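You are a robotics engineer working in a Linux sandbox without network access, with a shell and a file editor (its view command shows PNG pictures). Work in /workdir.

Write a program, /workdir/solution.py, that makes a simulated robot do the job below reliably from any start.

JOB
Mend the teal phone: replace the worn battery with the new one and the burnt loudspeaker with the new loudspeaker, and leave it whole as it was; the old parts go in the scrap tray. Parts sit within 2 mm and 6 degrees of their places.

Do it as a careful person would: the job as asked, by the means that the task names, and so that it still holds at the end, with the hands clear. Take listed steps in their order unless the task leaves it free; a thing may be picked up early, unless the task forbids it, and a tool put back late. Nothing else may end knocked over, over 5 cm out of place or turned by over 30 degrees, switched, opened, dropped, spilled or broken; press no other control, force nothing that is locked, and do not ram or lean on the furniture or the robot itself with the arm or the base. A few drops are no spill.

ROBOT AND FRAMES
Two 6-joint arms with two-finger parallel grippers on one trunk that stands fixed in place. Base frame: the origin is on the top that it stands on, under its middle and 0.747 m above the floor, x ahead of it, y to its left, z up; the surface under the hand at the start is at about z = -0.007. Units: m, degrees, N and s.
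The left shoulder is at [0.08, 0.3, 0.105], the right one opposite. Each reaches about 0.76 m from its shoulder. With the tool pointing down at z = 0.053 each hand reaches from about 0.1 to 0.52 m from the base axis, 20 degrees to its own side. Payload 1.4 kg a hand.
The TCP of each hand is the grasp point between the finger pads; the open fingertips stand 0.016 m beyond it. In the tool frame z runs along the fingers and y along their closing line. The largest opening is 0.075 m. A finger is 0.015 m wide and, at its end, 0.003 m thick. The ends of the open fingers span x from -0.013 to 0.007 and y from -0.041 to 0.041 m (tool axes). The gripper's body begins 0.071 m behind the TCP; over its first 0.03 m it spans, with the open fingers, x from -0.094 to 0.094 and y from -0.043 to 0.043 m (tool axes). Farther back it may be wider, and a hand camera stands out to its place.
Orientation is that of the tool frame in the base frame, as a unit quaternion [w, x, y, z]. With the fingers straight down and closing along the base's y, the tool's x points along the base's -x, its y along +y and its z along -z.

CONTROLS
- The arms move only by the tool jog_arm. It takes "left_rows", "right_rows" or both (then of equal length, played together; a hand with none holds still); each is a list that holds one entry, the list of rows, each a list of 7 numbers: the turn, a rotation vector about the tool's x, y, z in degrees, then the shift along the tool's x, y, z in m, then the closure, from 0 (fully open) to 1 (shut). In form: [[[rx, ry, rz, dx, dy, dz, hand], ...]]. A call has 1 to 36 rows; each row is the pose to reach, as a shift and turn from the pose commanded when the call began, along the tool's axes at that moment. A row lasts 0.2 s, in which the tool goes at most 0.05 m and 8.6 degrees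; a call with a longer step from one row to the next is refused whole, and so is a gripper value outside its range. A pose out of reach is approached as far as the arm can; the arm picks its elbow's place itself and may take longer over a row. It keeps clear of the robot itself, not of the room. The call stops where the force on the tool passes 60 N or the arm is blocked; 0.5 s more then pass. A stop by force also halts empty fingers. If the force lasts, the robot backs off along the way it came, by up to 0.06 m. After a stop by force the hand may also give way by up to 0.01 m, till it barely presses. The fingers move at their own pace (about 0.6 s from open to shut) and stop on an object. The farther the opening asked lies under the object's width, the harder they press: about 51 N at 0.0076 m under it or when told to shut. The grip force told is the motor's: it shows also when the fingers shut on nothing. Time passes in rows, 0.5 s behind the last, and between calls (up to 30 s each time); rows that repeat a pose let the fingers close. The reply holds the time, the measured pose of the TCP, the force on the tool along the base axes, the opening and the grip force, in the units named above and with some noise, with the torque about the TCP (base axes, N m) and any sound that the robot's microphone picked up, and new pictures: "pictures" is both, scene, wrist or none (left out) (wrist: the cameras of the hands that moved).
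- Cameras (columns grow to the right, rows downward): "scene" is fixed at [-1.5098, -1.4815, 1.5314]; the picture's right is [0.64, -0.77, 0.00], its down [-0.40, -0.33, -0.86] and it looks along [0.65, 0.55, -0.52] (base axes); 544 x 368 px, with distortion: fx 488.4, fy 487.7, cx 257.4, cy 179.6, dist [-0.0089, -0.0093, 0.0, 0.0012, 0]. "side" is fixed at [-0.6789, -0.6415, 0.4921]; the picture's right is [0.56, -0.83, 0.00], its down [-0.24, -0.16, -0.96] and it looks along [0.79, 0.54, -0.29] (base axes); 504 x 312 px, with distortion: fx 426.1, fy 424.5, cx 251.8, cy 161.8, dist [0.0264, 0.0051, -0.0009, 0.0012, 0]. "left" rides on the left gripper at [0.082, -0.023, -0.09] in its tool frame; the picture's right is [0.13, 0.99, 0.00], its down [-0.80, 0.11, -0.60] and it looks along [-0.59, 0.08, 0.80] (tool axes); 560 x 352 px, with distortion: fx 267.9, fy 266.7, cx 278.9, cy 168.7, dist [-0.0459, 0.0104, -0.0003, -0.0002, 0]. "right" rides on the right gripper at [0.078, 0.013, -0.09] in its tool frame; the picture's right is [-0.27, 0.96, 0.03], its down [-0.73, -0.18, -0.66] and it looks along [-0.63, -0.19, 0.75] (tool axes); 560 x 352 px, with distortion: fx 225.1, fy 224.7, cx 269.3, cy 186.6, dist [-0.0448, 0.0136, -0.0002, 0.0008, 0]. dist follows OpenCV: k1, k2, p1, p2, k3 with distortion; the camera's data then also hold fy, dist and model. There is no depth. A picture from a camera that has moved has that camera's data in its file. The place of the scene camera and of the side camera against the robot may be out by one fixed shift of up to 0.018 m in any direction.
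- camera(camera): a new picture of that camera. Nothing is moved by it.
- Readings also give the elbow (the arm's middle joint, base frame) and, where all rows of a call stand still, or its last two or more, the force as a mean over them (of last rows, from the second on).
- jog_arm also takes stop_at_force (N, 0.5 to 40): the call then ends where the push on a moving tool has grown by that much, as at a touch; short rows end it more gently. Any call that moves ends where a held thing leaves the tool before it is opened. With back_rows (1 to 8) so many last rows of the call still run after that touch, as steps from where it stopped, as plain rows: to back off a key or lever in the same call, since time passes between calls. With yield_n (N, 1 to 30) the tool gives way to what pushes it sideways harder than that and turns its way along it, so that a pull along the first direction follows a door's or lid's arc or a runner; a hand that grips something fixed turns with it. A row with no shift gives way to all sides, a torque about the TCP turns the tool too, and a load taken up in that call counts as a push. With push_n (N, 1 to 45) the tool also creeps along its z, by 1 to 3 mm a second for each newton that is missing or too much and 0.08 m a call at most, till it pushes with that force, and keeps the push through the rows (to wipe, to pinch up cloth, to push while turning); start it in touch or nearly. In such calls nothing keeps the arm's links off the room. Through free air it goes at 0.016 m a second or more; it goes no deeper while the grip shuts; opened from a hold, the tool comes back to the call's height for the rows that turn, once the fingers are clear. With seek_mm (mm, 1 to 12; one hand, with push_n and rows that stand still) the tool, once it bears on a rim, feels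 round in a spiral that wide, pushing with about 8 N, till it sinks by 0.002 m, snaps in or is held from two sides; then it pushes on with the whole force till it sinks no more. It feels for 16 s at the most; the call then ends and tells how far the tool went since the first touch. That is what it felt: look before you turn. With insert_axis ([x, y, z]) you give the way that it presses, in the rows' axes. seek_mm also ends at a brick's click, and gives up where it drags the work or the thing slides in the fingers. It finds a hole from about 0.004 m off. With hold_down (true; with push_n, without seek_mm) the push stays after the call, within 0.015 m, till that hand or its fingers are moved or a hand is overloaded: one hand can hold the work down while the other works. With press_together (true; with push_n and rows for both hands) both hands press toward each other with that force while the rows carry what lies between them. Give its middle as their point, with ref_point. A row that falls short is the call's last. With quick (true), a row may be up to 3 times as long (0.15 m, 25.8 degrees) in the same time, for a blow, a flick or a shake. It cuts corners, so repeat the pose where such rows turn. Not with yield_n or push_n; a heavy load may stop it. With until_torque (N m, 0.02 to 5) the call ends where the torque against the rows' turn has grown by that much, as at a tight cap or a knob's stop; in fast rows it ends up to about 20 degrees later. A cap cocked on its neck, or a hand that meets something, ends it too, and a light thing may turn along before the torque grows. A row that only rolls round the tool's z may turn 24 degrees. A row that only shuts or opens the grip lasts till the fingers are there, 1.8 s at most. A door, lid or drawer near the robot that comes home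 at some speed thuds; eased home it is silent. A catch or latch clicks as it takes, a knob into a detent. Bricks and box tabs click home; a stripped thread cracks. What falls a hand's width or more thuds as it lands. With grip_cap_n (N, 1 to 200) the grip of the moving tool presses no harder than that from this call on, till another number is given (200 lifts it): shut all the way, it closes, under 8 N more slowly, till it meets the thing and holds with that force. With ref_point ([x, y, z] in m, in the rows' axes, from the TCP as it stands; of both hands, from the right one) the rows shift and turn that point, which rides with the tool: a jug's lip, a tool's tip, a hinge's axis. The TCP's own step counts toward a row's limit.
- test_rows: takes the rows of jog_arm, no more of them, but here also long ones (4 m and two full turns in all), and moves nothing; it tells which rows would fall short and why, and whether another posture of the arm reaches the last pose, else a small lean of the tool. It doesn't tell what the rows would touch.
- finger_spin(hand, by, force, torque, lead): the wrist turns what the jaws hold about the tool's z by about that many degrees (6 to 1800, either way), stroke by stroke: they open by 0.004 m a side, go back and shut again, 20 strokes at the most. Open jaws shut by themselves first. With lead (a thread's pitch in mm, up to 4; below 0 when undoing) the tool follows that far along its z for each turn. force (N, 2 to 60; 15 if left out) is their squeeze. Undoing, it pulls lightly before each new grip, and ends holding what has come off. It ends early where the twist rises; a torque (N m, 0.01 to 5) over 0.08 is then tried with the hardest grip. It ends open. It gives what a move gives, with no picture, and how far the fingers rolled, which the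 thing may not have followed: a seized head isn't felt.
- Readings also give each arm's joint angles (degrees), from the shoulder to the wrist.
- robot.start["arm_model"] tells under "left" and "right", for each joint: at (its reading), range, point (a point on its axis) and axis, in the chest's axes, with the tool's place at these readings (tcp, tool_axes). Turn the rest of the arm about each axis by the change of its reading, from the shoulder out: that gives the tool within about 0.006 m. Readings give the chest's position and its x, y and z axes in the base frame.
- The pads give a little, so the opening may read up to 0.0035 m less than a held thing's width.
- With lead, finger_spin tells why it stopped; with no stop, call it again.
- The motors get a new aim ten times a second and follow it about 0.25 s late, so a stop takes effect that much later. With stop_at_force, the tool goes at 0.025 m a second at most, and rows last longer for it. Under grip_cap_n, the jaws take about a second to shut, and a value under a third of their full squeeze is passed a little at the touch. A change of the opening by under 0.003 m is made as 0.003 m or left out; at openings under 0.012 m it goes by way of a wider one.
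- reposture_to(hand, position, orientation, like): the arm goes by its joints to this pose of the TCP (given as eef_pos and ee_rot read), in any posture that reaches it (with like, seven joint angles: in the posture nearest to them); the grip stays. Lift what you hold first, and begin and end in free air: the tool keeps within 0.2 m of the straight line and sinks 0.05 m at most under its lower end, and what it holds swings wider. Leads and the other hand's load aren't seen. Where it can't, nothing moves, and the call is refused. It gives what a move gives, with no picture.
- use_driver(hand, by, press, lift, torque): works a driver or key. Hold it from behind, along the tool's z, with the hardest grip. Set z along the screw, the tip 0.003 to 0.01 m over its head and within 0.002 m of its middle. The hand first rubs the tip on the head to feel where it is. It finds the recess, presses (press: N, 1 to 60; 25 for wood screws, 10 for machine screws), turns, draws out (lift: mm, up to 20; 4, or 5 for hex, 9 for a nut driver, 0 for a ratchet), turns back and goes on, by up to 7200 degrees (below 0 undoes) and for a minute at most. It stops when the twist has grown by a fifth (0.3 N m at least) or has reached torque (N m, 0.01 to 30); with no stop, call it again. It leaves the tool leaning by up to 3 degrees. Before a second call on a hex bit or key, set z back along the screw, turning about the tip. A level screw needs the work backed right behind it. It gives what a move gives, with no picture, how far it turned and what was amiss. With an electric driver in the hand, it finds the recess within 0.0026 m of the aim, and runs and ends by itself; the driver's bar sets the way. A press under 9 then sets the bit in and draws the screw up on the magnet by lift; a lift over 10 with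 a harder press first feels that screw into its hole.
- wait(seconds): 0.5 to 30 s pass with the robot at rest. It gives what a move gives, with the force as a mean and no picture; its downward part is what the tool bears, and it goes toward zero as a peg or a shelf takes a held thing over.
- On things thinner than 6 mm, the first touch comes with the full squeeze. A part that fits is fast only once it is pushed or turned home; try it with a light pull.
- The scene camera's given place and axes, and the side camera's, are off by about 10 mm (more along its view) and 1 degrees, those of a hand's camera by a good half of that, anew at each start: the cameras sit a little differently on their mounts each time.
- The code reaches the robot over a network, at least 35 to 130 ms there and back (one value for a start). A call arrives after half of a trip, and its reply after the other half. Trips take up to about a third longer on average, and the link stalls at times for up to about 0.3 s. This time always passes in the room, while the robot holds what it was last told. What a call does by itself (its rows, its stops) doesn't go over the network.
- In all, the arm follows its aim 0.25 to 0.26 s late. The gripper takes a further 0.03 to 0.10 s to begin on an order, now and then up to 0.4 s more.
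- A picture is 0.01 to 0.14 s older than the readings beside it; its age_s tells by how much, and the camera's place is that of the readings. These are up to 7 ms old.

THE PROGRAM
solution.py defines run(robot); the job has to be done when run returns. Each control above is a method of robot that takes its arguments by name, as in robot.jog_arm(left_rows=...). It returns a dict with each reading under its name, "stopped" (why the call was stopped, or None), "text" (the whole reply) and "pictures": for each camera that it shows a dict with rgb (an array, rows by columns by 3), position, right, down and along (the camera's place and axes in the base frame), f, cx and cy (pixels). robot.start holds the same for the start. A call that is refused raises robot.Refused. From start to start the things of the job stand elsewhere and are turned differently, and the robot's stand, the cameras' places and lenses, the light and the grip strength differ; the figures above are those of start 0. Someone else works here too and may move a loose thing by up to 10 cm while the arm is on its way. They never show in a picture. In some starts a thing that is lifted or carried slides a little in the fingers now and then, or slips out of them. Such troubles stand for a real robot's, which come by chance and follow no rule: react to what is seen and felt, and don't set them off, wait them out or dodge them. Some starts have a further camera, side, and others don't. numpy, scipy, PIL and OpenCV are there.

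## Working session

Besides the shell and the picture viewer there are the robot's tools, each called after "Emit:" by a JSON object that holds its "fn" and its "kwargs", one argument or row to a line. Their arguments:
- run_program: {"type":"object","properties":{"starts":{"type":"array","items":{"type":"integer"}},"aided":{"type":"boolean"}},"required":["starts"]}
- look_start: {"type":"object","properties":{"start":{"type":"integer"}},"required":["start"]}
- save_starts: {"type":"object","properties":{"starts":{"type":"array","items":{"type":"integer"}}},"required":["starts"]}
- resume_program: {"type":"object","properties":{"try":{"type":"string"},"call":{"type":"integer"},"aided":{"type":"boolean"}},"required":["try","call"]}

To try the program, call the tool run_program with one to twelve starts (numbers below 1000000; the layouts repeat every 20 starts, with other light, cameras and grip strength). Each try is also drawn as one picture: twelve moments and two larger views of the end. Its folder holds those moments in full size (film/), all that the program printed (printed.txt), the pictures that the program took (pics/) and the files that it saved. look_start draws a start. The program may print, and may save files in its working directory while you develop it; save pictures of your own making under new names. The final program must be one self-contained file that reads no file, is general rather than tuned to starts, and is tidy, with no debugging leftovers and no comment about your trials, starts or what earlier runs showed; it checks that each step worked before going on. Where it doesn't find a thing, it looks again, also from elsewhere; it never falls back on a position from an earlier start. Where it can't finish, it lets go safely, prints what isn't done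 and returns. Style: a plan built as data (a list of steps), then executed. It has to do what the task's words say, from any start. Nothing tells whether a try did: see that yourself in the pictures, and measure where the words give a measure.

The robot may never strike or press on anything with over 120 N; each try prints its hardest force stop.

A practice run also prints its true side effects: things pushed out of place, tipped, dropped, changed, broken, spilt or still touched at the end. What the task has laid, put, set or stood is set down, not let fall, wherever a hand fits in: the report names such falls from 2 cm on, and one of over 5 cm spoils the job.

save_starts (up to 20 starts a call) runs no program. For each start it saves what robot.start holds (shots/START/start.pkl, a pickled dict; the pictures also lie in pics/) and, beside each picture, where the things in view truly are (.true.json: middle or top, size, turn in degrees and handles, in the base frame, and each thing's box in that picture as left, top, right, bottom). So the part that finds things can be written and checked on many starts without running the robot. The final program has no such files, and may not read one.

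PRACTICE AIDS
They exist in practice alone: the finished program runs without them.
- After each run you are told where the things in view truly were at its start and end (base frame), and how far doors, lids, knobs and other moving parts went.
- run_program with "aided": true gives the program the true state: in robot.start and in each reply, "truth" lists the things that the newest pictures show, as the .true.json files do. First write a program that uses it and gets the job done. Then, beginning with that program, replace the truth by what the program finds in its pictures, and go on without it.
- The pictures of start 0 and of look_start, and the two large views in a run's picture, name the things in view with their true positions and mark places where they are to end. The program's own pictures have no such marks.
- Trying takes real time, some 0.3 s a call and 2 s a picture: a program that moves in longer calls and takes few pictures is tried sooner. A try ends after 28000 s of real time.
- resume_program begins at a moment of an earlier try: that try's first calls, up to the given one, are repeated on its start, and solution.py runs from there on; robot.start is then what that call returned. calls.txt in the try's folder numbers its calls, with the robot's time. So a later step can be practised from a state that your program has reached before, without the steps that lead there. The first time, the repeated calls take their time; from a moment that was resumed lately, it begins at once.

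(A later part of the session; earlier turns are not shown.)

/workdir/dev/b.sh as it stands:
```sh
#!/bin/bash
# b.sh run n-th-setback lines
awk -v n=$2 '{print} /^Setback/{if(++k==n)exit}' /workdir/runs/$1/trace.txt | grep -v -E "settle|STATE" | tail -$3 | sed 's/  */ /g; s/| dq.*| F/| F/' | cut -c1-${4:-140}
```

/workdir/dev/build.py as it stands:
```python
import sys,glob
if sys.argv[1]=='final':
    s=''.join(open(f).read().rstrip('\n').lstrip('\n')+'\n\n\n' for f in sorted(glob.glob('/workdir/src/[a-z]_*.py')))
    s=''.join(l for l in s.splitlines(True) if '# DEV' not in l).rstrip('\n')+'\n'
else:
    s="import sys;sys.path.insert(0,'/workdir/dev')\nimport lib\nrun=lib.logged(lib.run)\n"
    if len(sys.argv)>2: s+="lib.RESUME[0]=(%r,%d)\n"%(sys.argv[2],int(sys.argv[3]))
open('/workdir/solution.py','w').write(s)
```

```bash
cd /workdir; cat src/g_motion.py src/h_search.py
```

```text
# ------------------------------------------------------------------------------------------ motion

WRIST = np.array([44, 0, 183])
CARRY_HEIGHT = 58
ROUGH = np.array([1.0, 1.0, 1.2, 1.2, 1.2, 1.0])
EXACT = np.array([0.3, 0.3, 0.5, 0.8, 0.8, 0.3])


class Setback(Exception):
    """Something has not gone as it should."""


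def require(condition, complaint):
    if not condition:
        raise Setback(complaint)


def within_limits(q):
    return bool(np.all((q > JOINT_LOW) & (q < JOINT_HIGH)))


def angles_for(world, arm, pose):
    """The joint readings at which the hand is at a pose."""
    return inverse(pose, arm.side) - world.offset(arm)


def reach(arm, xy):
    return norm(np.asarray(xy)[:2] - arm.shoulder)


def raised(world, pose):
    return shift(z=max(0, world.table + CARRY_HEIGHT - pose[2, 3])) @ pose


def drawn_back(world, xy):
    """A place, or the nearest one on open ground."""
    frame, low, high = world.open_ground
    return apply(frame, np.clip(apply(inv(frame), [*xy, 0]), low, high))[:2]


def is_open(world, xy):
    return norm(drawn_back(world, xy) - xy) < 1


def line(arm, start, end, pace):
    """Joint angles that take the wrist along a straight line that skirts the shoulder, pace millimetres a row."""
    a, b = forward(start, arm.side)[0], forward(end, arm.side)[0]
    rows, path = int(max(norm(b[:3, 3] - a[:3, 3]) / pace, abs(end - start).max() / 8) + 0.99), []
    for t in np.arange(1, rows + 1) / max(rows, 1):
        q = start + t * (end - start)
        T = forward(q, arm.side)[0]
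        swung, direct = apply(T, WRIST), apply(a + t * (b - a), WRIST)
        too_near = max(0, min(reach(arm, swung), 250) / reach(arm, direct) - 1)
        direct[:2] += too_near * (direct[:2] - arm.shoulder)
        straight = inverse(shift(*direct - swung) @ T, arm.side, q)
        path.append(np.clip(q if np.isnan(straight).any() else straight, JOINT_LOW, JOINT_HIGH))
    return path


def check_hold(world, arm):
    part = world.held.get(arm.name)
    if part and arm.gap < GRIPS[part].width * world.size - 5:
        world.detach(part)
        raise Setback(f"the {part} slipped out of the fingers")


def move(world, arm, *poses, pace=30):
    """Goes to the last pose by way of those before it that the arm reaches."""
    path, stations = [arm.angles], [angles_for(world, arm, pose) for pose in poses]
    require(not np.isnan(stations[-1]).any(), "a place is out of reach")
    for q in stations:
        path += [] if np.isnan(q).any() else line(arm, path[-1], q, pace)
    if len(path) > 1:
        arm.follow(path[1:])
    check_hold(world, arm)
    require(abs(arm.angles - path[-1]).max() < 6, f"the {arm.name} arm was stopped on its way")


def travel(world, arm, pose):
    """Goes up and across to a pose in free air."""
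    start, end = raised(world, world.hand(arm)), raised(world, pose)
    detour = [shift(*drawn_back(world, T[:2, 3]) - T[:2, 3]) @ T for T in (start, end)]
    move(world, arm, start, *detour * int(norm(end[:2, 3] - start[:2, 3]) > 90), end)
    if not arm.aim_is_sure:
        arm.reset_aim()


def post(arm, bearing):
    """A high pose near the shoulder, turned outward by bearing."""
    return flat(*arm.shoulder, 0, bearing * arm.side) @ shift(170, 0, 135)


def park(world, arm):
    if norm(world.hand(arm)[:3, 3] - post(arm, arm.parking)[:3, 3]) > 40:
        travel(world, arm, post(arm, arm.parking))


def bring_over(world, arm, pose):
    """Brings one hand over a pose, with the other one out of its way."""
    park(world, world.arms[arm is world.arms[0]])
    travel(world, arm, pose)


def lookout(world, arm, xy, height=100):
    """A pose from which the camera sees a place on the bench, or as near to one as the arm gets."""
    bearing = np.degrees(np.arctan2(*(xy - arm.shoulder)[::-1]))
    for short in range(0, 600, 20):
        distance = max(reach(arm, xy) - short - 15, 170)
        pose = flat(*arm.shoulder, world.table + height, bearing) @ flat(distance, 0, 0, -0.3 * bearing)
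        pose = pose @ turn("y", -min(short / 3, 24))
        if within_limits(angles_for(world, arm, pose)):
            return pose
    return post(arm, 0)


def align(world, arm, goal, things, tolerance):
    """Looks and corrects in turn till the hand is at goal(), a pose that goes with the things in view."""
    for _ in range(6):
        angles = angles_for(world, arm, goal())
        require(abs(angles - arm.angles).max() < 15, "a place is out of reach")
        arm.settle(angles, tolerance)
        check_hold(world, arm)
        require(norm(pose_error(goal(), world.hand(arm))[:3]) < 6, f"something blocks the {arm.name} hand")
        seen = world.look(arm, *things)
        print("      ALIGN", f2(pose_error(goal(), world.hand(arm))))  # DEV
        if not seen or all(abs(pose_error(goal(), world.hand(arm))) < 1.5 * tolerance):
            return


def push(world, arm, way, forces):
    """Presses (way -1) or pulls (way 1) straight along the vertical with each force in turn; gives the travel."""
    start = arm.angles
    J = forward(start + world.offset(arm), arm.side)[1]
    step, per_newton = np.linalg.solve(J, [0, 0, way, 0, 0, 0]), way * np.degrees(J[2]) / 1000 / STIFFNESS
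    for force in forces:
        arm.shake(start + 4 * step + force * per_newton, 1 if way > 0 else 0.7)
        print("      PUSH", way * force, f2(J @ (arm.angles - start)), arm.sounds)  # DEV
        yield way * J[2] @ (arm.angles - start)


def feel(world, arm, goal, things):
    """Touches down where the hand should meet something at goal(), and looks how far off that is."""
    align(world, arm, lambda: shift(z=3) @ goal(), things, ROUGH)
    any(arm.force[2] > 4.5 for _ in push(world, arm, -1, (2, 6, 9)))
    world.look(arm, *things)
    print("      FELT", things, f2(pose_error(goal(), world.hand(arm))), world.size)  # DEV


def note_contact(world, arm, goal, sigma):
    world.belief.update(lambda values: goal(values)[2:3, 3] - world.hand(arm, values)[2, 3], [sigma], 0)


# ------------------------------------------------------------------------------------------ search


def nearer_arm(world, xy):
    return min(world.arms, key=lambda arm: reach(arm, xy))


def look_at(world, xy):
    """Has the nearer hand take a picture of a place on the bench."""
    arm = nearer_arm(world, xy)
    if arm.name not in world.held:
        arm.opening = FULL_OPENING
    bring_over(world, arm, lookout(world, arm, xy))
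    return arm, world.picture(arm)


def chart(world, arm, bearings):
    """Swings a hand round its shoulder and enters what it sees in the map of the bench."""
    for bearing in bearings:
        travel(world, arm, post(arm, bearing))
        view = world.picture(arm)
        world.bench.add(view, world.camera(arm), world.in_hand(arm))
    return view


def survey(world):
    """Learns where the cameras sit against the fingers and roughly maps the bench."""
    for arm in world.arms:
        seen = []
        for arm.opening, bearings in ((FULL_OPENING, [-35]), (50, [-65]), (25, [0])):
            seen.append(world.see_fingers(arm, chart(world, arm, bearings)))
        require(any(seen), f"the {arm.name} camera doesn't show its fingers")


def find_phone(world):
    x, y = world.bench.points[..., 0], world.bench.points[..., 1]
    likely = blur(world.bench.share(DARK) - world.bench.share(BRIGHT), 30 / CELL) * (abs(x - 320) < 150) * (abs(y) < 250)
    for xy in world.bench.peaks(likely, 4):
        for _ in range(2):
            found = world.spot(*look_at(world, xy), "phone", [HEIGHT["phone"]], lambda p: norm(p[..., :2] - xy, axis=-1) < 100)
            if not found:
                break
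            xy = world.pose("phone")[:2, 3]
        else:
            return
    raise Setback("the phone is nowhere to be seen")


def mark_open_ground(world):
    """Bounds the ground for the hands: tall things stand behind the phone, and the mat may end at a wall."""
    phone = world.pose("phone")
    frame = flat(*phone[:2, 3], 0, (heading(phone) + 90) % 180 - 90)
    mat = apply(inv(frame), world.bench.points[world.bench.share(MAT) > 0.5])
    right, left = np.percentile(np.r_[mat[:, 1], 0], [0.5, 99.5])
    world.open_ground = frame, (-np.inf, min(right + 130, -380), 0), (50, max(left - 130, 380), 0)
    for arm in world.arms:
        arm.parking = max(bearing * is_open(world, post(arm, bearing)[:2, 3]) for bearing in range(0, 46, 5))


def check_phone(world):
    if not world.see(*look_at(world, world.pose("phone")[:2, 3]), "phone"):
        find_phone(world)


def calibrate(world):
    """Learns the errors of both arms from views of the phone, then maps the bench anew."""
    xy = world.pose("phone")[:2, 3]
    world.bench = Bench(world.table + 10)
    for arm in sorted(world.arms, key=lambda arm: reach(arm, xy)):
        arm.opening, seen = FULL_OPENING, []
        for height, swing in ((110, 0), (80, 25), (65, -25)):
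            pose = lookout(world, arm, xy, height) @ turn("z", swing * arm.side)
            if within_limits(angles_for(world, arm, pose)):
                bring_over(world, arm, pose)
                seen.append(world.look(arm, "phone"))
        require(any(seen), f"the {arm.name} camera doesn't show the phone")
        chart(world, arm, np.linspace(-65, arm.parking, 4))


def mark_far_edge(world):
    """Notes how far each cell of the map lies past the bare mat's far edge, where the leaflet and the like rise."""
    bench, x = world.bench, world.bench.points[..., 0]
    ground = blur(bench.share(MAT) + bench.share(RED) - bench.share(DARK) - bench.share(BRIGHT), 2) > 0
    ground |= apply(inv(world.open_ground[0]), bench.points)[..., 0] < 100
    world.past_edge = x - cv2.erode((x * ground).max(1, keepdims=True), np.ones((15, 1)))


def chart_tray(world, bench):
    """Takes the tray's pose from a map, if the whole tray shows in it."""
    red = cv2.morphologyEx(np.uint8(bench.share(RED) > 0.5), cv2.MORPH_OPEN, np.ones((4, 4)))
    if red.sum() * CELL ** 2 < 2000:
        world.tray = None
        return False
    cells = bench.points[red > 0][:, :2]
    middle = bench.peaks(blur(np.float32(red), 50 / CELL), 1)[0]
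    middle, sides, yaw = cv2.minAreaRect(cells[norm(cells - middle, axis=1) < 150])
    world.tray = flat(*middle, world.table + 4, yaw + 90 * (sides[1] > sides[0]))
    print("      TRAY", f1(middle), f1(sides), yaw)  # DEV
    return 135 < max(sides) < 205 and 100 < min(sides) < 160


def see_tray(world, arm, view):
    bench = Bench(world.table + 22)
    bench.add(view, world.camera(arm), world.in_hand(arm))
    return chart_tray(world, bench)


def tray_is_there(world, arm):
    """Tells whether the camera shows the tray where it was, as far as the hand leaves it in sight."""
    kinds = world.bench.kinds(world.picture(arm), world.camera(arm), world.in_hand(arm))
    beyond = (abs(apply(inv(world.tray), world.bench.points))[..., :2] - (82, 60)).max(2)
    inside, outside = kinds[beyond < -18].sum(0), kinds[(beyond > 25) & (beyond < 80)].sum(0)
    print("      TRAY there", inside, outside)  # DEV
    return inside[MAT] + outside[RED] + 5 < 0.1 * inside[RED]


def find_tray(world):
    if world.tray is None:
        chart_tray(world, world.bench)
    for xy in SWEEP:
        if see_tray(world, *look_at(world, drawn_back(world, xy if world.tray is None else world.tray[:2, 3]))):
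            return
    raise Setback("the scrap tray is nowhere to be seen")


SWEEP = np.array([(x, y) for y in (330, 170, 10, -150, -310) for x in (220, 370)], float)


def haunts(world, part):
    """The places to look for a part, the likeliest first."""
    if part in world.belief.values:
        xy = world.pose(part)[:2, 3]
        yield from [xy] + [drawn_back(world, xy + step) for step in ((-60, 0), (0, 70), (0, -70))]
    yield from [world.pose(other)[:2, 3] for other in sorted(world.loose) if other.startswith("new")]
    bright = world.bench.share(BRIGHT)
    islands = blur(bright, 25 / CELL) - 1.5 * blur(1 - world.bench.share(MAT), 70 / CELL)
    yield from [drawn_back(world, xy) for xy in world.bench.peaks(islands, 2) + list(SWEEP)]


def find(world, part):
    """Looks for a loose part, from one place after another."""
    def allowed(points):
        taken = [norm(points[..., :2] - world.pose(twin)[:2, 3], axis=-1) < 15 for twin in twins]
        return (world.bench.at(cluttered, points) < 70) & (norm(points[..., :2] - xy, axis=-1) < 170) & ~np.any(taken, 0)

    twins = [other for other in [*world.loose, *world.seated] if other != part and radius(other) == radius(part)]
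    cluttered = depth_in(world.bench.share(BRIGHT) > 0.3)
    for xy in list(haunts(world, part)):
        on_phone = part in world.loose and norm(xy - world.pose("phone")[:2, 3]) < 120
        if world.spot(*look_at(world, xy), part, [13 if part.startswith("new") else 9] + [41] * int(on_phone), allowed):
            world.loose.add(part)
            return
    raise Setback(f"the {part} is nowhere to be seen")
```

```bash
cd /workdir; cat src/i_skills.py src/j_plan.py
```

```text
# ---------------------------------------------------------------------------------------- handling

# The hand's turn against the part, the width between the fingers, how deep they go, the room beside each of them,
# and how high over its seat the part comes to rest before it is pressed home.
Grip = namedtuple("Grip", "yaw width depth room proud")
GRIPS = {"shell": Grip(0, 61.65, 5, 6, 1.6),
         "upper cover": Grip(0, 56, 3.2, 5, 1.5), "lower cover": Grip(0, 56, 3.2, 5, 1.5),
         "worn battery": Grip(0, 49.65, 2.4, 3.5, 1.3), "new battery": Grip(0, 49.65, 2.4, 5, 1.3),
         "burnt speaker": Grip(90, 13.3, 2.3, 2.2, 1.2), "new speaker": Grip(90, 13.3, 2, 2.2, 1.2)}
PAD_GIVE = 0.85
GRIPPER_CORE = [(17, 20, 45), (17, -20, 45), (-50, 0, 120)]
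GRIPPER_FRONT = [(94, y, 87) for y in (-45, 45)]
Route = namedtuple("Route", "arm hold goal")


def holds(part):
    """Poses of a hand on a part, in the part's axes; a leaning hand reaches farther out or nearer in."""
    grip = GRIPS[part]
    for pitch, yaw in product(sorted(range(-30, 31, 6), key=abs), (grip.yaw, grip.yaw + 180)):
        corner = 7 * abs(np.sin(np.radians(pitch)))
        yield flat(0, 0, corner - grip.depth, yaw) @ shift(1 + pitch / 9) @ turn("y", -pitch)


def elbow_room(arm, pose):
    """Roughly how far a hand at a pose keeps off its shoulder and the trunk."""
    core = apply(pose, GRIPPER_CORE)
    return min(np.hypot(norm(core[:, :2] - xy, axis=1), np.maximum(core[:, 2] - top, 0)).min() - width
               for xy, top, width in ((arm.shoulder, 78, 118), ((0, 0), 60, 100)))


def is_clear(world, arm, pose):
    """Where a pose is near the robot's body, asks the robot whether the arm gets there and up from there."""
    return all(elbow_room(arm, T) > 40 or arm.clears_robot(angles_for(world, arm, T)) for T in (pose, raised(world, pose)))


def strain(world, arm, pose):
    """How awkward a hand pose is; infinite where the arm can't get to it from above."""
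    room = elbow_room(arm, pose)
    if room < -25 or reach(arm, pose[:, 3]) > 580:
        return np.inf
    angles = [angles_for(world, arm, T) for T in (pose, raised(world, pose))]
    if not all(map(within_limits, angles)):
        return np.inf
    front, (_, _, elbow, wrist, _, roll) = apply(pose, GRIPPER_FRONT), angles[1]
    jut = max(world.bench.at(world.past_edge, front) - 0.4 * (front[:, 2] - world.table)) + 8
    posture = ((elbow - 100) / 50) ** 2 + (wrist / 84) ** 12 + (roll / 95) ** 4
    return posture + 3 * np.exp(-room / 16) + np.clip(jut / 6, 0, 12)


def best_route(world, part, start, goals):
    """The easiest way to take a part from start to one of the goals (pose and cost) in one hold, or None."""
    options = [(arm, hold) for arm in world.arms for hold in holds(part)]
    if start is None:
        options = [(arm, inv(world.belief.values[part])) for arm in world.arms if world.held.get(arm.name) == part]
    best, least = None, np.inf
    for arm, hold in options:
        doubt = sum(0.5 + np.allclose(hold, route.hold) for route in world.failed_routes if route.arm is arm)
        taking = 0 if start is None else strain(world, arm, start @ hold) + lean(hold) / 8 + doubt
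        for goal, cost in goals:
            if taking + cost < least and (cost := cost + taking + strain(world, arm, goal @ hold)) < least:
                if start is not None and not (best and best.hold is hold or is_clear(world, arm, start @ hold)):
                    break
                best, least = Route(arm, hold, goal), cost
    return best


def clearance(world, part):
    """For each cell of the map, how far it is from anything but bare mat and the part."""
    room = depth_in(cv2.medianBlur(np.uint8(world.bench.share(MAT) > 0.5), 5))
    for other in (world.loose - {part}) | {"phone"}:
        x, y = abs(apply(inv(world.pose(other)), world.bench.points)[..., :2].T)
        length, width = SLABS["holder"][0][2:4] if other == "phone" else SLABS[other][MAIN[other]][2:4]
        room = np.minimum(room, np.hypot(np.maximum(x - length / 2, 0), np.maximum(y - width / 2, 0)).T)
    return room


def free_places(world, part):
    """Poses on bare mat for a part, each with a cost, the best first."""
    points, room = world.bench.points[::6, ::6], clearance(world, part)[::6, ::6]
    spare, places = room - max(radius(part), 38), []
    for (x, y, _), left in zip(points[spare > 5], spare[spare > 5]):
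        if x > 160 and is_open(world, (x + 50, y)):
            cramped = max(0, 40 - left) / 12 + max(0, 190 - reach(nearer_arm(world, (x, y)), (x, y))) / 20
            cost = cramped + norm((x, y) - world.pose("phone")[:2, 3]) / 400 + max(0, 1 - abs(y) / 150)
            places += [(flat(x, y, world.table + HEIGHT[part], yaw), cost) for yaw in range(0, 360, 45)]
    return sorted(places, key=lambda place: place[1])


def tray_places(world, part):
    """Poses in the scrap tray, at the end that has the more room."""
    def room(xyz):
        return min([norm(world.pose(other)[:3, 3] - xyz) for other in world.loose - {part}] + [60])

    ends = apply(world.tray, [(way * (45 - radius(part) / 2), 0, HEIGHT[part]) for way in (1, -1)])
    return [(flat(*xyz, yaw), (60 - room(xyz)) / 5) for xyz in ends for yaw in range(0, 360, 30)]


def seat_places(world, part):
    return [(world.seat(part), 0)]


def take(world, part, route):
    """Grips a part, pulls it out of the phone if it sits there, and lifts it."""
    def over(height):
        return lambda values=None: shift(z=height) @ world.pose(part, values) @ route.hold

    arm, grip, seated = route.arm, GRIPS[part], part in world.seated
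    guide, small = ["phone" if seated else part], grip.width < 30
    arm.opening = min(grip.width * world.size + 2 * grip.room + 10, FULL_OPENING)
    world.failed_routes.append(route)
    bring_over(world, arm, over(0)())
    require(world.look(arm, *guide), f"the {guide[0]} isn't where it was")
    if not (seated if small else arm.has_touched):
        arm.opening = max(grip.width - 25, 3)
        move(world, arm, over(grip.depth + 10)(), pace=12)
        world.look(arm, *guide)
        feel(world, arm, over(grip.depth), guide)
        if not small:
            world.belief.loosen(arm.name + " mount", [0.1, 0.3, 1, 0, 0, 0])
            arm.has_touched = True
        note_contact(world, arm, over(grip.depth), 0.1)
        move(world, arm, over(grip.depth + 6)(), pace=6)
    arm.opening = min(grip.width * world.size + 2 * grip.room, FULL_OPENING)
    move(world, arm, over(grip.depth + 9)(), pace=12)
    require(world.look(arm, *guide), f"the {guide[0]} isn't where it was")
    align(world, arm, over(grip.depth + 2.5), guide, ROUGH)
    align(world, arm, over(0), guide, ROUGH * [1, 1, 0.3, 1, 1, 1])
    arm.sounds = ""
    arm.open(0)
    expected = grip.width * world.size - PAD_GIVE
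    print("      GAP", part, arm.gap, expected, world.size)  # DEV
    require(abs(arm.gap - expected) < 1.5 + 0.03 * expected, f"the fingers missed the {part}")
    if not small:
        world.belief.update(lambda values: grip.width * (1 + values["scale"] / 100) - PAD_GIVE, [0.25], arm.gap)
    world.look(arm, *guide)
    too_deep = pose_error(over(0)(), world.hand(arm))[2]
    print("      GRIPPED", f2(pose_error(over(0)(), world.hand(arm))), world.size)  # DEV
    require(abs(too_deep) < 0.4 + 0.25 * grip.depth, f"the fingers sit badly on the {part}")
    world.attach(arm, part)
    if seated:
        free = any(rise > 7 or "pop" in arm.sounds for rise in push(world, arm, 1, range(1, 23, 2)))
        if not free or arm.gap < expected - 4 and "pop" not in arm.sounds:
            world.fasten(part)
            raise Setback(f"the {part} didn't come off")
    world.failed_routes.clear()
    move(world, arm, shift(z=3) @ raised(world, world.hand(arm)), pace=12)
    world.look(arm, part)


def let_go(world, arm):
    """Opens the fingers a little and lifts the hand clear."""
    part = world.held.get(arm.name)
    arm.relax()
    if part:
        world.detach(part)
    if arm.opening == 0:
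        arm.open(arm.gap + 2 * (GRIPS[part].room if part else 2.5))
    move(world, arm, raised(world, world.hand(arm)), pace=8)


def fetch(world, part, places):
    """Takes a part in a hold that reaches one of its places; where none does, it changes hold on the bench."""
    for _ in range(5):
        start = None if part in world.held.values() else world.pose(part)
        goals = places(world, part)
        route = best_route(world, part, start, goals)
        if route and start is None:
            return route
        if route:
            take(world, part, route)
            continue
        route = stopover(world, part, start, goals)
        if start is not None:
            take(world, part, route)
        lay_on_bench(world, part, route)
    raise Setback(f"no hold takes the {part} to its place")


def stopover(world, part, start, goals):
    """A route to a free place from which a part can go on to its goals, or else to the place nearest to them."""
    def onward(pose):
        return min([strain(world, arm, pose @ hold) + cost for arm, hold, cost in last_holds] + [np.inf])

    last_holds = [(arm, hold, lean(hold) / 8 + min(strain(world, arm, goal @ hold) for goal, _ in goals[:24]))
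                  for arm in world.arms for hold in holds(part)]
    last_holds = sorted(last_holds, key=lambda option: option[2])[:2]
    places = [(pose, cost + min(onward(pose), 20 + abs(pose_error(goals[0][0], pose)).sum() / 30))
              for pose, cost in free_places(world, part)[:900]]
    route = best_route(world, part, start, sorted(places, key=lambda place: place[1]))
    require(route, f"the {part} is out of reach")
    return route


def set_down(world, part, route):
    arm = route.arm
    resting = route.goal @ inv(world.belief.values[part])
    move(world, arm, shift(z=9) @ resting, pace=12)
    move(world, arm, shift(z=-6) @ resting, pace=3)
    print("      LAID", f2(pose_error(route.goal, world.pose(part))))  # DEV
    let_go(world, arm)
    return world.look(arm, part)


def lay_on_bench(world, part, route):
    arm = route.arm
    bring_over(world, arm, route.goal @ inv(world.belief.values[part]))
    kinds = world.bench.kinds(view := world.picture(arm), world.camera(arm), world.in_hand(arm))
    below = kinds[norm(world.bench.points[..., :2] - route.goal[:2, 3], axis=2) < max(radius(part), 38)].sum(0)
    print("      BELOW", below)  # DEV
    if below[MAT] + 2 < 0.96 * below.sum():
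        world.bench.add(view, world.camera(arm), world.in_hand(arm))
        raise Setback(f"something lies where the {part} was to go")
    world.see(arm, view, part)
    require(set_down(world, part, route), f"the {part} doesn't lie where it was set down")


def put_down(world, part):
    """Frees the hand of a part, whether it can be seen or not."""
    route = best_route(world, part, None, free_places(world, part))
    require(route, f"there is no room for the {part}")
    bring_over(world, route.arm, route.goal @ route.hold)
    set_down(world, part, route)


def set_aside(world, part):
    if part not in world.loose or world.bench.at(clearance(world, part), world.pose(part)[:3, 3]) < radius(part):
        lay_on_bench(world, part, fetch(world, part, free_places))


def in_tray(world, part):
    return part in world.loose and all(abs(apply(inv(world.tray), world.pose(part)[:3, 3])) < (80, 60, 25))


def scrap(world, part):
    if not in_tray(world, part):
        route = fetch(world, part, tray_places)
        bring_over(world, route.arm, shift(z=70) @ route.goal @ route.hold)
        if not tray_is_there(world, route.arm):
            find_tray(world)
            route = fetch(world, part, tray_places)
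            bring_over(world, route.arm, route.goal @ route.hold)
        set_down(world, part, route)
    require(in_tray(world, part), f"the {part} isn't in the scrap tray")


def misfit(world, part):
    """How far the ends of a part are from where they belong, seen from above."""
    x, y, _, _, _, yaw = untwist(inv(world.seat(part)) @ world.pose(part))
    return np.hypot(x, y) + abs(np.radians(yaw)) * radius(part)


def set_in(world, part):
    """Sets a part on its seat, presses it with the fingers still on it and lets go; tells whether it snapped in."""
    def over(height):
        return lambda values=None: shift(z=height) @ world.seat(part, values) @ inv((values or world.belief.values)[part])

    arm, proud, things = fetch(world, part, seat_places).arm, GRIPS[part].proud, ["phone", part]
    bring_over(world, arm, over(0)())
    require(world.look(arm, *things), f"lost sight of the phone or the {part}")
    arm.sounds = ""
    for allowance in (0.9, 1.1, 1.3, 1.5, np.inf):
        align(world, arm, over(proud + 5), things, ROUGH)
        align(world, arm, over(proud + 1.5), things, EXACT)
        print("      BEFORE", f2(untwist(inv(world.seat(part)) @ world.pose(part))))  # DEV
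        list(push(world, arm, -1, (1, 4)))
        if arm.heard_snap:
            break
        require(world.look(arm, *things), f"lost sight of the phone or the {part}")
        print("      TOUCH", f2(untwist(inv(world.seat(part)) @ world.pose(part))))  # DEV
        note_contact(world, arm, over(proud), 0.3)
        print("      RESTS", f2(untwist(inv(world.seat(part)) @ world.pose(part))), misfit(world, part))  # DEV
        if misfit(world, part) < allowance:
            any(arm.heard_snap for _ in push(world, arm, -1, range(8, 49, 4)))
            break
    let_go(world, arm)
    world.look(arm, *things)
    print("      LEFT", part, arm.sounds, f2(untwist(inv(world.seat(part)) @ world.pose(part))))  # DEV
    return arm.heard_snap


def press_home(world, part):
    """Presses with the fingertips on a part that lies on its seat; tells whether it snapped in."""
    def over(height):
        return lambda: shift(z=height + grip.depth) @ world.pose(part) @ hold

    route = best_route(world, part, world.seat(part), seat_places(world, part))
    require(route, "the phone is out of reach")
    arm, hold, grip = route.arm, route.hold, GRIPS[part]
    arm.opening, arm.sounds = max(grip.width - 25, 3), ""
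    bring_over(world, arm, over(0)())
    align(world, arm, over(4), ["phone"], ROUGH)
    any(arm.heard_snap for _ in push(world, arm, -1, range(4, 53, 4)))
    let_go(world, arm)
    world.look(arm, "phone", part)
    print("      PRESSED", part, arm.sounds, f2(untwist(inv(world.seat(part)) @ world.pose(part))))  # DEV
    return arm.heard_snap


def install(world, part):
    snapped = set_in(world, part) or any(misfit(world, part) < 2 and press_home(world, part) for _ in range(2))
    require(snapped, f"the {part} doesn't snap in")
    world.fasten(part)


# -------------------------------------------------------------------------------------------- plan

PLAN = [
    (survey,),
    (find_phone,),
    (mark_open_ground,),
    (calibrate,),
    (mark_far_edge,),
    (find_tray,),
    (find, "new battery"),
    (find, "new speaker"),
    (set_aside, "shell"),
    (set_aside, "upper cover"),
    (set_aside, "lower cover"),
    (scrap, "worn battery"),
    (scrap, "burnt speaker"),
    (install, "new battery"),
    (install, "new speaker"),
    (install, "upper cover"),
    (install, "lower cover"),
    (install, "shell"),
    (check_phone,),
]
ATTEMPTS = 7


def recover(world, part=None):
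    """After a setback: lifts the hands and finds out where the phone and the step's part are."""
    for arm in world.arms:
        held = world.held.get(arm.name)
        if not held:
            let_go(world, arm)
            continue
        arm.relax()
        move(world, arm, raised(world, world.hand(arm)), pace=8)
        if not world.look(arm, held):
            put_down(world, held)
    if part:
        if part in world.seated and any("pop" in arm.sounds for arm in world.arms):
            world.detach(part)
        if part in world.loose:
            find(world, part)
        with suppress(Setback):
            check_phone(world)


def carry_out(world, step, *arguments):
    for arm in world.arms:
        arm.sounds = ""
    for attempt in range(ATTEMPTS):
        try:
            mark(world, step, arguments)  # DEV
            if attempt:
                recover(world, *arguments)
            step(world, *arguments)
            state(world)  # DEV
            return True
        except (Setback, world.robot.Refused, np.linalg.LinAlgError, cv2.error) as trouble:
            print("Setback:", trouble)
    return False


def withdraw(world):
    """Lays down what is still held and takes the hands clear."""
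    for part in list(world.held.values()):
        put_down(world, part)
    for arm in world.arms:
        let_go(world, arm)
        park(world, arm)


def run(robot):
    world, to_do = World(robot), list(PLAN)
    world, to_do = resumed(world, to_do)  # DEV
    while to_do and carry_out(world, *to_do[0]):
        to_do.pop(0)
    carry_out(world, withdraw)
    for step, *arguments in to_do:
        print("Not done:", step.__name__.replace("_", " "), *arguments)
    if not to_do:
        print("The phone is mended.")
```

```bash
cd /workdir/dev; python3 build.py final; wc /workdir/solution.py; grep -n -E "trace|LOG|f2\(|f1\(|mark\(|state\(|resumed" /workdir/solution.py; cd /workdir; python3 -c "import solution"; cat dev/lib.py dev/v.py dev/o.py; ls runs | tail -12
```

```text
 1571  9178 72953 /workdir/solution.py
import glob,pickle,sys,time,copy,os
for f in sorted(glob.glob('/workdir/src/[a-z]_*.py')): exec(compile(open(f).read(),f,'exec'))
np.set_printoptions(suppress=True,linewidth=200,precision=2)
f2=lambda a:' '.join('%6.2f'%x for x in a)
f1=lambda a:' '.join('%.1f'%x for x in a)
LOG=[];CALLS=[0];QUIET=[False];WORLD=[None]
def snapshot(w):
    d={k:v for k,v in w.__dict__.items() if k not in('robot','arms','failed_routes')}
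    return pickle.dumps((d,[{k:v for k,v in a.__dict__.items() if k!='robot'} for a in w.arms]))
def restore(s,robot=None):
    d,arms=pickle.loads(s);w=World.__new__(World);w.__dict__.update(d);w.robot=robot;w.arms=[];w.failed_routes=[]
    for a in arms: x=Arm.__new__(Arm);x.__dict__.update(a);x.robot=robot;w.arms.append(x)
    return w
def trace(kind,arm,reply,**k):
    if kind=='fit':
        r=k['fit']
        if not QUIET[0]: print('      fit %-13s'%k['thing'],f2(r.change),'score %.2f share %.2f'%(r.score,r.share))
        return
    CALLS[0]+=1;e=dict(kind=kind,call=CALLS[0],arm=arm.name,q=arm.angles.copy(),aim=arm.aim.copy(),gap=float(arm.gap),o=reply)
    if kind=='picture':
        WORLD[0]=k['world'];e['world']=snapshot(k['world']);print('   #%d picture %s'%(CALLS[0],arm.name))
    else:
        extra={k:v for k,v in reply.items() if not k.startswith(('left_','right_','chest','time','text','truth','pict')) and 'allow' not in k and v is not None}
        print('   #%d %s %s n%d t%.0f'%(CALLS[0],kind,arm.name[0],k.get('rows',0),reply.get('time_s',0)),'p',f1(forward(arm.angles,arm.side)[0][:3,3]),'| dq',f1(arm.angles-arm.aim),'| F',f1(arm.force),'| gap %.1f'%arm.gap,extra or '')
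    flush();LOG.append(e)
def flush():
    with open('log.pkl','ab') as f:
        while LOG: pickle.dump([LOG.pop(0)],f)
def dump():
    if WORLD[0]: LOG.append(dict(kind='end',call=CALLS[0],world=snapshot(WORLD[0])))
    flush()
def load(run):
    f=open((glob.glob(f'/workdir/runs/{run}/log.pkl')+glob.glob(f'/workdir/runs/{run}_*/log.pkl'))[0],'rb');L=[]
    while f.peek(1): L+=pickle.load(f)
    return L
def shots(run):
    for e in load(run):
        if e['kind']=='picture':
            w=restore(e['world']);yield e,w,[a for a in w.arms if a.name==e['arm']][0],View(e['o']['pictures'][e['arm']])
def overlay(view,sc=3,both=True):
    sk,off,sure,res=view.last;(x,y),(h,w)=sk.corner,sk.image.shape[:2]
    up=lambda im:cv2.resize((255*(np.clip(im[...,::-1],0,255)/255.)**.65).astype(np.uint8),None,fx=sc,fy=sc,interpolation=cv2.INTER_CUBIC)
    im=up(view.image[y:y+h,x:x+w])
    for p,s,r in zip(sk.uv-sk.corner,sure/sk.weights,res):
        cv2.circle(im,tuple(np.round(((p+.5)*sc-.5)*16).astype(int)),18,(0,255,0) if s>.2 and abs(r)<.4 else (0,0,255) if s>.2 else (255,0,255),-1,cv2.LINE_AA,4)
    return np.hstack([im[::-1,::-1],up(sk.recoloured())[::-1,::-1]]) if both else im[::-1,::-1]
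def tile(ims,cols,out='/workdir/pics/m.png'):
    rows=[]
    for i in range(0,len(ims),cols):
        r=ims[i:i+cols];H=max(a.shape[0] for a in r);rows.append(np.hstack([np.pad(a,((0,H-a.shape[0]),(0,2),(0,0))) for a in r]))
    W=max(a.shape[1] for a in rows);cv2.imwrite(out,np.vstack([np.pad(a,((0,2),(0,W-a.shape[1]),(0,0))) for a in rows]))
def logged(main):
    def run(robot):
        import contextlib,traceback
        with open('trace.txt','w') as f, contextlib.redirect_stdout(f):
            try: main(robot)
            except BaseException: traceback.print_exc(file=f)
            finally: dump()
    return run
def orthoimg(v,A,s,hx,hy,k,z=0,before=[]):
    X,Y=np.meshgrid(np.arange(hx,-hx,-1/k),np.arange(hy,-hy,-1/k),indexing='ij')
    return v.colours_at(apply(A,np.stack([X,Y,0*X+z],-1)*s),before)
def gridded(im,hx,hy,k,step=5,gam=.75):
    im=np.ascontiguousarray(np.uint8(255*(np.clip(im[...,::-1],0,255)/255)**gam))
    for x in range(-int(hx//step)*step,int(hx)+1,step): r=int((hx-x)*k);cv2.line(im,(0,r),(8,r),(0,255,255));cv2.putText(im,str(x),(9,r+4),0,.35,(0,255,255))
    for y in range(-int(hy//step)*step,int(hy)+1,step): c=int((hy-y)*k);cv2.line(im,(c,0),(c,8),(0,255,255));cv2.putText(im,str(y),(c-8,19),0,.35,(0,255,255))
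    return im
def resume(run,call,robot):
    e=[e for e in load(run) if e['call']==call and 'world' in e][-1];CALLS[0]=call;WORLD[0]=restore(e['world'],robot);return WORLD[0]
def state(w): print('STATE',{k:f1(untwist(w.pose(k))) for k in w.loose|({'phone'}&set(w.belief.values))},'scale %.3f table %.1f'%(w.size,w.table),[f1(w.belief.values[n+' offset']) for n in('left','right')])
def steps(w,S):
    WORLD[0]=w
    for f,*a in S:
        print('STEP',f.__name__,a,'call',CALLS[0],'cpu %.0f'%time.process_time());LOG.append(dict(kind='step',call=CALLS[0],world=snapshot(w)))
        f(w,*a);state(w)
def tracked(run):
    import re
    T={};c=None
    for l in open(f'/workdir/runs/{run}/trace.txt'):
        if m:=re.match(r' *#(\d+) picture',l): c=int(m[1]);T[c]=[]
        if m:=re.match(r' *fit ([a-z ]+?) +-?\d',l): T[c].append(m[1])
    for e,w,a,v in shots(run):
        t=T.get(e['call'],[])
        if t and len(t)<6 and 'fingers' not in t and all(x in w.belief.values for x in t): yield e,w,a,v,list(dict.fromkeys(t))
RESUME=[None]
def mark(w,f,a):
    WORLD[0]=w;print('STEP',f.__name__,list(a),'call',CALLS[0],'cpu %.0f'%time.process_time());LOG.append(dict(kind='step',call=CALLS[0],world=snapshot(w),step=(f.__name__,*a)))
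def resumed(w,todo):
    if not RESUME[0]: return w,todo
    run,call=RESUME[0];e=[e for e in load(run) if e['call']<=call and e['kind']=='step'][-1];w=resume(run,call,w.robot)
    return w,todo[[(f.__name__,*a) for f,*a in todo].index(e['step']):]
# v.py cols scale run:call,call,... [crop=x0,y0,x1,y1]
from lib import *
cols,sc=int(sys.argv[1]),float(sys.argv[2]);ims=[];crop=None
for a in sys.argv[3:]:
    if a.startswith('crop='): crop=list(map(int,a[5:].split(',')));continue
    run,cs=a.split(':');P=[e for e in load(run) if e['kind']=='picture']
    for c in map(int,cs.split(',')):
        e=min(P,key=lambda e:abs(e['call']-c));im=e['o']['pictures'][e['arm']]['rgb'][::-1,::-1,::-1]
        if crop: im=im[crop[1]:crop[3],crop[0]:crop[2]]
        im=cv2.resize((255*(im/255.)**.75).astype(np.uint8),None,fx=sc,fy=sc,interpolation=cv2.INTER_CUBIC if sc>=1 else cv2.INTER_AREA)
        cv2.putText(im,f"{run} #{e['call']} {e['arm'][0]}",(3,14),0,0.45,(0,255,255),1);ims.append(im)
tile(ims,cols)
# o.py cols scale run:call:thing,thing ...   overlays of fits
from lib import *
ims=[]
for a in sys.argv[3:]:
    run,cs,things=a.split(':');P=[e for e in load(run) if e['kind']=='picture']
    for c in map(int,cs.split(',')):
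        e=min(P,key=lambda e:abs(e['call']-c));w=restore(e['world']);arm=[a for a in w.arms if a.name==e['arm']][0];v=View(e['o']['pictures'][e['arm']])
        for t in things.split(','):
            t=[k for k in['phone',*SEATS] if t==k or t==''.join(x[0] for x in k.split())][0]
            print(run,e['call'],end='');w.match(arm,v,t);im=overlay(v,1);im=overlay(v,min(float(sys.argv[2]),900/im.shape[1],600/im.shape[0]));im=np.ascontiguousarray(im)
            cv2.putText(im,f"{run} #{e['call']} {t}",(3,12),0,.4,(0,255,255));ims.append(im)
tile(ims,int(sys.argv[1]))
033_start19
033_start7
034_start108
034_start3
035_start103
035_start104
035_start108
035_start111
035_start112
035_start113
035_start117
035_start118
```

Emit:
{"fn": "run_program", "kwargs": {
  "starts": [120,121]
}}

```text
start 120: the program ran to its end; ended at 771 s after 478 calls; force stops 0; side effects: none; picture: runs/036_start120/film.png
truly, at the start (base frame, m): phone frame middle [0.35, 0.038, 0.026], turned -100.0 degrees; battery middle [0.287, 0.245, 0.007], turned 127.0 degrees; loudspeaker middle [0.309, 0.18, 0.007], turned 87.0 degrees; back shell middle [0.35, 0.038, 0.029], turned -100.0 degrees; scrap top [0.313, -0.282, -0.003], turned -97.0 degrees; scrap tray middle [0.313, -0.282, 0.006], turned -97.0 degrees; parts rest middle [0.295, 0.216, -0.001], turned -71.0 degrees; air duster can middle [0.584, -0.496, 0.083], turned -68.0 degrees; leaflet middle [0.602, -0.088, 0.116], turned -100.0 degrees; shell carton middle [0.723, 0.417, 0.077], turned -111.0 degrees; shell carton middle [0.728, 0.421, 0.044], turned -106.0 degrees; shell carton middle [0.732, 0.424, 0.01], turned -113.0 degrees
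truly, at the end (base frame, m): phone frame middle [0.35, 0.038, 0.026], turned -100.0 degrees; back shell middle [0.35, 0.038, 0.029], turned -100.0 degrees; worn battery middle [0.322, -0.257, -0.001], turned -93.0 degrees; burnt loudspeaker middle [0.315, -0.32, -0.001], turned 178.0 degrees; scrap top [0.313, -0.282, -0.003], turned -97.0 degrees; scrap tray middle [0.313, -0.282, 0.006], turned -97.0 degrees; parts rest middle [0.295, 0.216, -0.001], turned -71.0 degrees; air duster can middle [0.584, -0.496, 0.083], turned -68.0 degrees
The phone is mended.

start 121: the program ran to its end; ended at 833 s after 526 calls; force stops 0; side effects: none; picture: runs/036_start121/film.png
truly, at the start (base frame, m): phone frame middle [0.359, -0.029, 0.033], turned -87.0 degrees; battery middle [0.454, 0.221, 0.013], turned -79.0 degrees; loudspeaker middle [0.461, 0.158, 0.013], turned -87.0 degrees; back shell middle [0.359, -0.029, 0.036], turned -87.0 degrees; scrap top [0.387, -0.347, 0.002], turned -80.0 degrees; scrap tray middle [0.387, -0.347, 0.01], turned -80.0 degrees; parts rest middle [0.455, 0.193, 0.005], turned -82.0 degrees; leaflet middle [0.584, -0.111, 0.125], turned -90.0 degrees; shell carton middle [0.574, 0.495, 0.081], turned -86.0 degrees; shell carton middle [0.577, 0.5, 0.048], turned -81.0 degrees; shell carton middle [0.579, 0.505, 0.015], turned -88.0 degrees; air duster can middle [0.653, -0.549, 0.085], turned -44.0 degrees
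truly, at the end (base frame, m): battery middle [0.352, -0.029, 0.035], turned -87.0 degrees; loudspeaker middle [0.305, -0.044, 0.035], turned -87.0 degrees; back shell middle [0.359, -0.029, 0.036], turned -87.0 degrees; worn battery middle [0.383, -0.324, 0.004], turned -64.0 degrees; burnt loudspeaker middle [0.396, -0.389, 0.004], turned 117.0 degrees; scrap top [0.387, -0.347, 0.002], turned -80.0 degrees; scrap tray middle [0.387, -0.347, 0.01], turned -80.0 degrees; parts rest middle [0.455, 0.193, 0.005], turned -82.0 degrees; shell carton middle [0.574, 0.495, 0.081], turned -86.0 degrees; shell carton middle [0.577, 0.5, 0.048], turned -81.0 degrees; shell carton middle [0.579, 0.505, 0.015], turned -88.0 degrees
The phone is mended.
```

View /workdir/runs/036_start121/film.png

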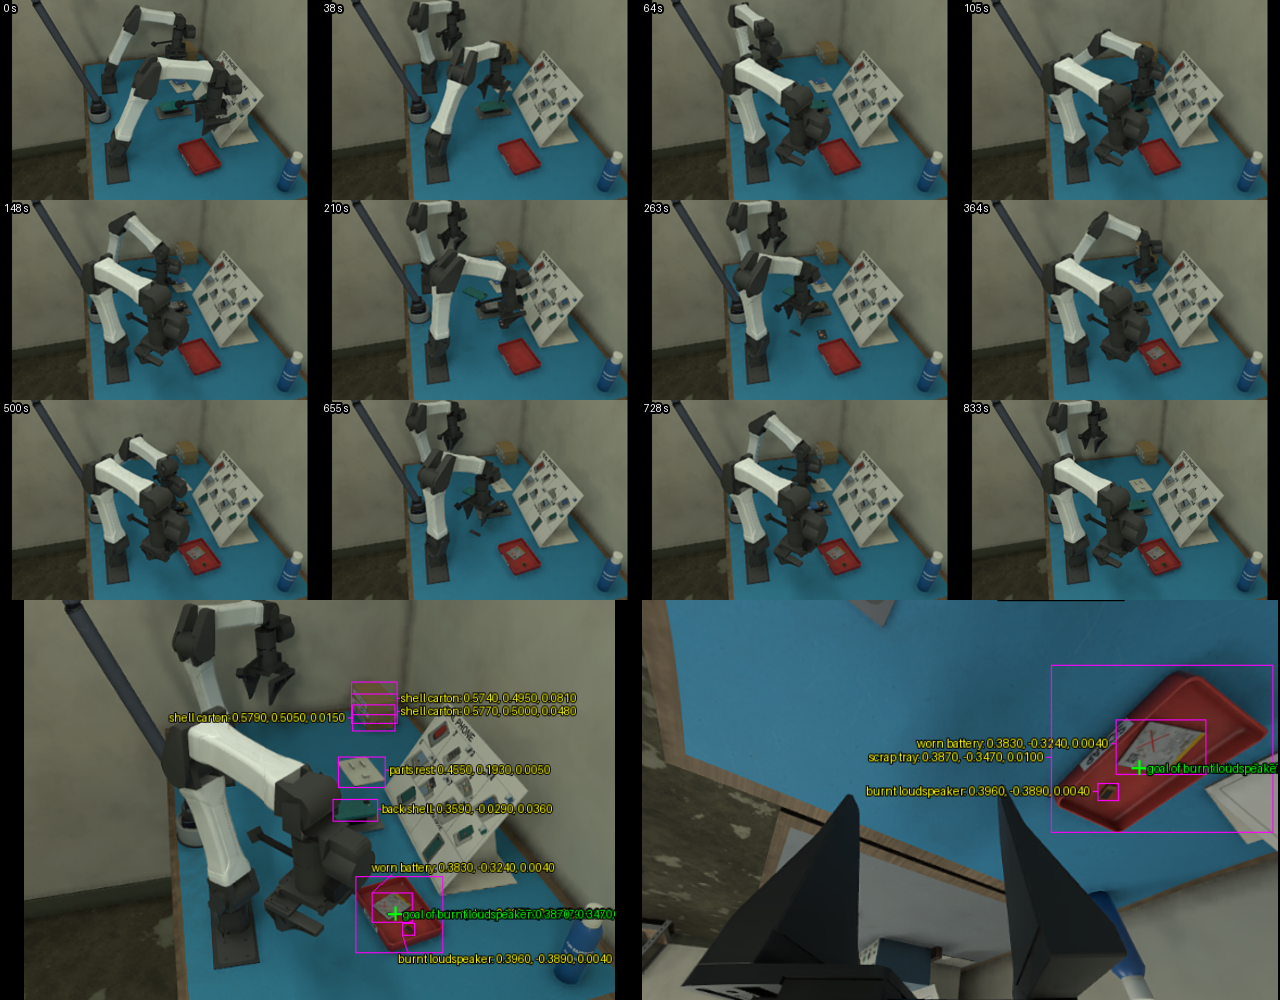

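```bash
cd /workdir/dev; ./b.sh 035_start111 1 5 >/dev/null; grep -n "Setback" ../runs/035_start111/trace.txt; awk '/#46[5-9] |#47[0-9] /{p=1} /#480 /{exit} p' ../runs/035_start111/trace.txt | sed 's/  */ /g' | cut -c1-150
```

```text
313:Setback: TEST DROP lower cover 4 8
315:Setback: the lower cover slipped out of the fingers
463:Setback: TEST DROP burnt speaker 8 17
465:Setback: the burnt speaker slipped out of the fingers
584:Setback: TEST DROP new battery 5 9
586:Setback: the new battery slipped out of the fingers
1040:Setback: the fingers sit badly on the lower cover
1208:Setback: the fingers sit badly on the lower cover
1378:Setback: the fingers sit badly on the lower cover
1548:Setback: the fingers sit badly on the lower cover
1716:Setback: the fingers sit badly on the lower cover
1960:Setback: the fingers sit badly on the lower cover
2130:Setback: the fingers sit badly on the lower cover
 #465 play l n6 t719 p 303.1 196.0 -6.7 | dq -0.0 -0.4 -0.6 1.4 -0.2 -0.1 | F 0.8 -1.6 5.8 | gap 64.2 
 settle 0.27 0.03 -2.99 0.22 -0.71 -0.12 | 0.24 -0.25 0.88 -1.24 0.41 0.16
 #466 play l n6 t721 p 303.1 196.0 -6.7 | dq -0.0 -0.4 -0.6 1.4 -0.3 -0.1 | F 1.7 -2.0 5.9 | gap 64.2 
 settle 0.30 0.11 -3.00 0.25 -0.71 -0.12 | 0.24 -0.25 0.87 -1.23 0.45 0.17
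 #467 play l n6 t723 p 303.1 196.0 -6.7 | dq -0.0 -0.4 -0.6 1.4 -0.3 -0.0 | F 0.4 -1.8 6.7 | gap 64.2 
 #468 picture left
 fit lower cover 0.14 0.03 0.00 0.09 0.10 -0.06 0.13 score 0.51 share 1.00
 fit lower cover 0.11 0.04 -0.04 0.14 0.35 -0.16 -0.01 score 0.52 share 1.00
 ALIGN 0.19 0.00 -2.89 0.14 -0.73 -0.16
 settle 0.14 0.05 -2.99 0.16 -0.73 -0.17 | 0.22 -0.31 0.95 -1.29 0.37 0.09
 #469 play l n6 t725 p 303.2 196.3 -6.6 | dq -0.1 -0.8 -0.2 1.0 -0.3 0.0 | F 0.3 -0.9 5.9 | gap 64.2 
 settle 0.13 0.23 -3.01 0.43 -0.04 -0.19 | 0.22 0.40 0.20 -0.50 0.42 0.08
 #470 play l n6 t727 p 303.4 196.8 -6.7 | dq -0.1 -0.7 -0.3 1.1 -0.2 0.1 | F -0.4 -1.0 6.1 | gap 64.2 
 settle 0.10 0.11 -3.00 0.27 -0.41 -0.20 | 0.22 0.01 0.62 -0.94 0.38 0.07
 #471 play l n6 t728 p 303.3 196.3 -6.7 | dq 0.1 -0.5 -0.6 1.4 -0.2 0.1 | F -0.1 -0.6 4.7 | gap 64.2 
 settle 0.09 0.10 -3.05 0.26 -0.43 -0.20 | 0.22 -0.00 0.64 -0.97 0.37 0.06
 #472 play l n6 t730 p 303.2 196.0 -6.7 | dq -0.0 -0.9 -0.2 1.0 -0.3 0.1 | F 1.0 -2.1 6.2 | gap 64.2 
 settle 0.10 0.45 -3.01 0.28 -0.69 -0.21 | 0.22 -0.27 0.91 -1.21 0.48 0.07
 #473 play l n6 t732 p 303.2 196.1 -6.7 | dq 0.0 -0.6 -0.6 1.4 -0.2 0.1 | F 1.3 -1.2 8.2 | gap 64.2 
 settle 0.05 0.15 -3.06 0.18 -0.69 -0.20 | 0.22 -0.28 0.94 -1.26 0.39 0.06
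 #474 play l n6 t734 p 303.0 195.8 -6.6 | dq 0.1 -0.6 -0.6 1.4 -0.2 0.1 | F 0.4 -0.9 7.8 | gap 64.2 
 settle 0.12 0.11 -3.18 0.20 -0.67 -0.16 | 0.22 -0.23 0.91 -1.26 0.39 0.11
 #475 play l n6 t735 p 303.0 195.8 -6.7 | dq -0.0 -0.6 -0.6 1.4 -0.2 0.1 | F 1.9 -1.5 5.9 | gap 64.2 
 settle 0.16 0.10 -2.97 0.21 -0.63 -0.16 | 0.22 -0.21 0.84 -1.17 0.39 0.11
 #476 play l n6 t737 p 303.2 195.8 -6.6 | dq -0.0 -0.7 -0.5 1.3 -0.1 0.1 | F 2.3 -0.1 7.3 | gap 64.5 
 #477 picture left
 fit lower cover -0.37 0.03 0.14 -0.04 0.23 -0.04 0.15 score 0.52 share 1.00
 fit lower cover -0.36 0.00 0.18 0.03 0.33 -0.12 0.07 score 0.52 share 1.00
 ALIGN 0.22 -0.01 -3.00 0.19 -0.56 -0.17
 #478 play l n3 t739 p 303.2 196.5 -6.7 | dq -0.0 -0.7 -0.5 1.3 0.0 0.1 | F 0.8 -0.1 2.7 | gap 54.6 
 GAP lower cover 54.6 54.000788718413766 0.9794783699716744
 #479 picture left
 fit lower cover -0.01 -0.43 -0.05 -0.02 0.22 0.03 -0.05 score 0.51 share 0.87
 fit lower cover -0.15 -0.68 -0.26 0.09 0.59 -0.10 -0.11 score 0.52 share 0.88
 GRIPPED 0.33 -0.20 -2.97 0.01 -0.61 -0.16 0.9802444609647738
Setback: the fingers sit badly on the lower cover
STEP install ['lower cover'] call 479 cpu 51
```

```bash
cd /workdir/dev; for r in 103 112 113; do echo == $r; grep -n -E "Setback" ../runs/035_start$r/trace.txt | head -8; done;  grep -E "picture|Setback" ../runs/035_start103/trace.txt | awk '/#33[0-9]/{p=1} /#40/{exit} p' | tr -s ' \n' ' '; echo; grep -E "picture|Setback" ../runs/035_start112/trace.txt | awk '/#34[0-9]/{p=1} /#37/{exit} p' | tr -s ' \n' ' '; echo;  grep -E "picture|Setback" ../runs/035_start113/trace.txt | awk '/#28[0-9]/{p=1} /#33/{exit} p' | tr -s ' \n' ' '; python3 v.py 2 1.1 035_start111:440,479 035_start103:336,388 035_start112:347,352 035_start113:286,295
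```

```text
== 103
378:Setback: TEST DROP worn battery 12 14
380:Setback: the worn battery slipped out of the fingers
538:Setback: TEST DROP new battery 5 8
540:Setback: the new battery slipped out of the fingers
694:Setback: TEST DROP new speaker 7 8
696:Setback: the new speaker slipped out of the fingers
882:Setback: lost sight of the phone or the new speaker
975:Setback: lost sight of the phone or the new speaker
== 112
178:Setback: TEST DROP shell 6 10
378:Setback: TEST DROP worn battery 14 16
380:Setback: the worn battery slipped out of the fingers
456:Setback: TEST DROP burnt speaker 8 17
458:Setback: the burnt speaker slipped out of the fingers
585:Setback: TEST DROP new battery 7 14
587:Setback: the new battery slipped out of the fingers
724:Setback: the new speaker isn't where it was
== 113
180:Setback: TEST DROP shell 6 10
479:Setback: TEST DROP new battery 6 12
481:Setback: the new battery slipped out of the fingers
591:Setback: the new speaker isn't where it was
694:Setback: the new speaker isn't where it was
789:Setback: the new speaker isn't where it was
884:Setback: the new speaker isn't where it was
1039:Setback: the new speaker is nowhere to be seen
 #330 picture left Setback: TEST DROP new speaker 7 8 Setback: the new speaker slipped out of the fingers #340 picture left #342 picture left #344 picture left #346 picture left #348 picture left #350 picture left #352 picture left #354 picture left #356 picture left #358 picture left #360 picture left #362 picture left #364 picture left #366 picture left #368 picture left #370 picture left #374 picture left #377 picture left #379 picture left #382 picture left #384 picture left #386 picture left #388 picture left Setback: lost sight of the phone or the new speaker #391 picture left #398 picture left 
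```

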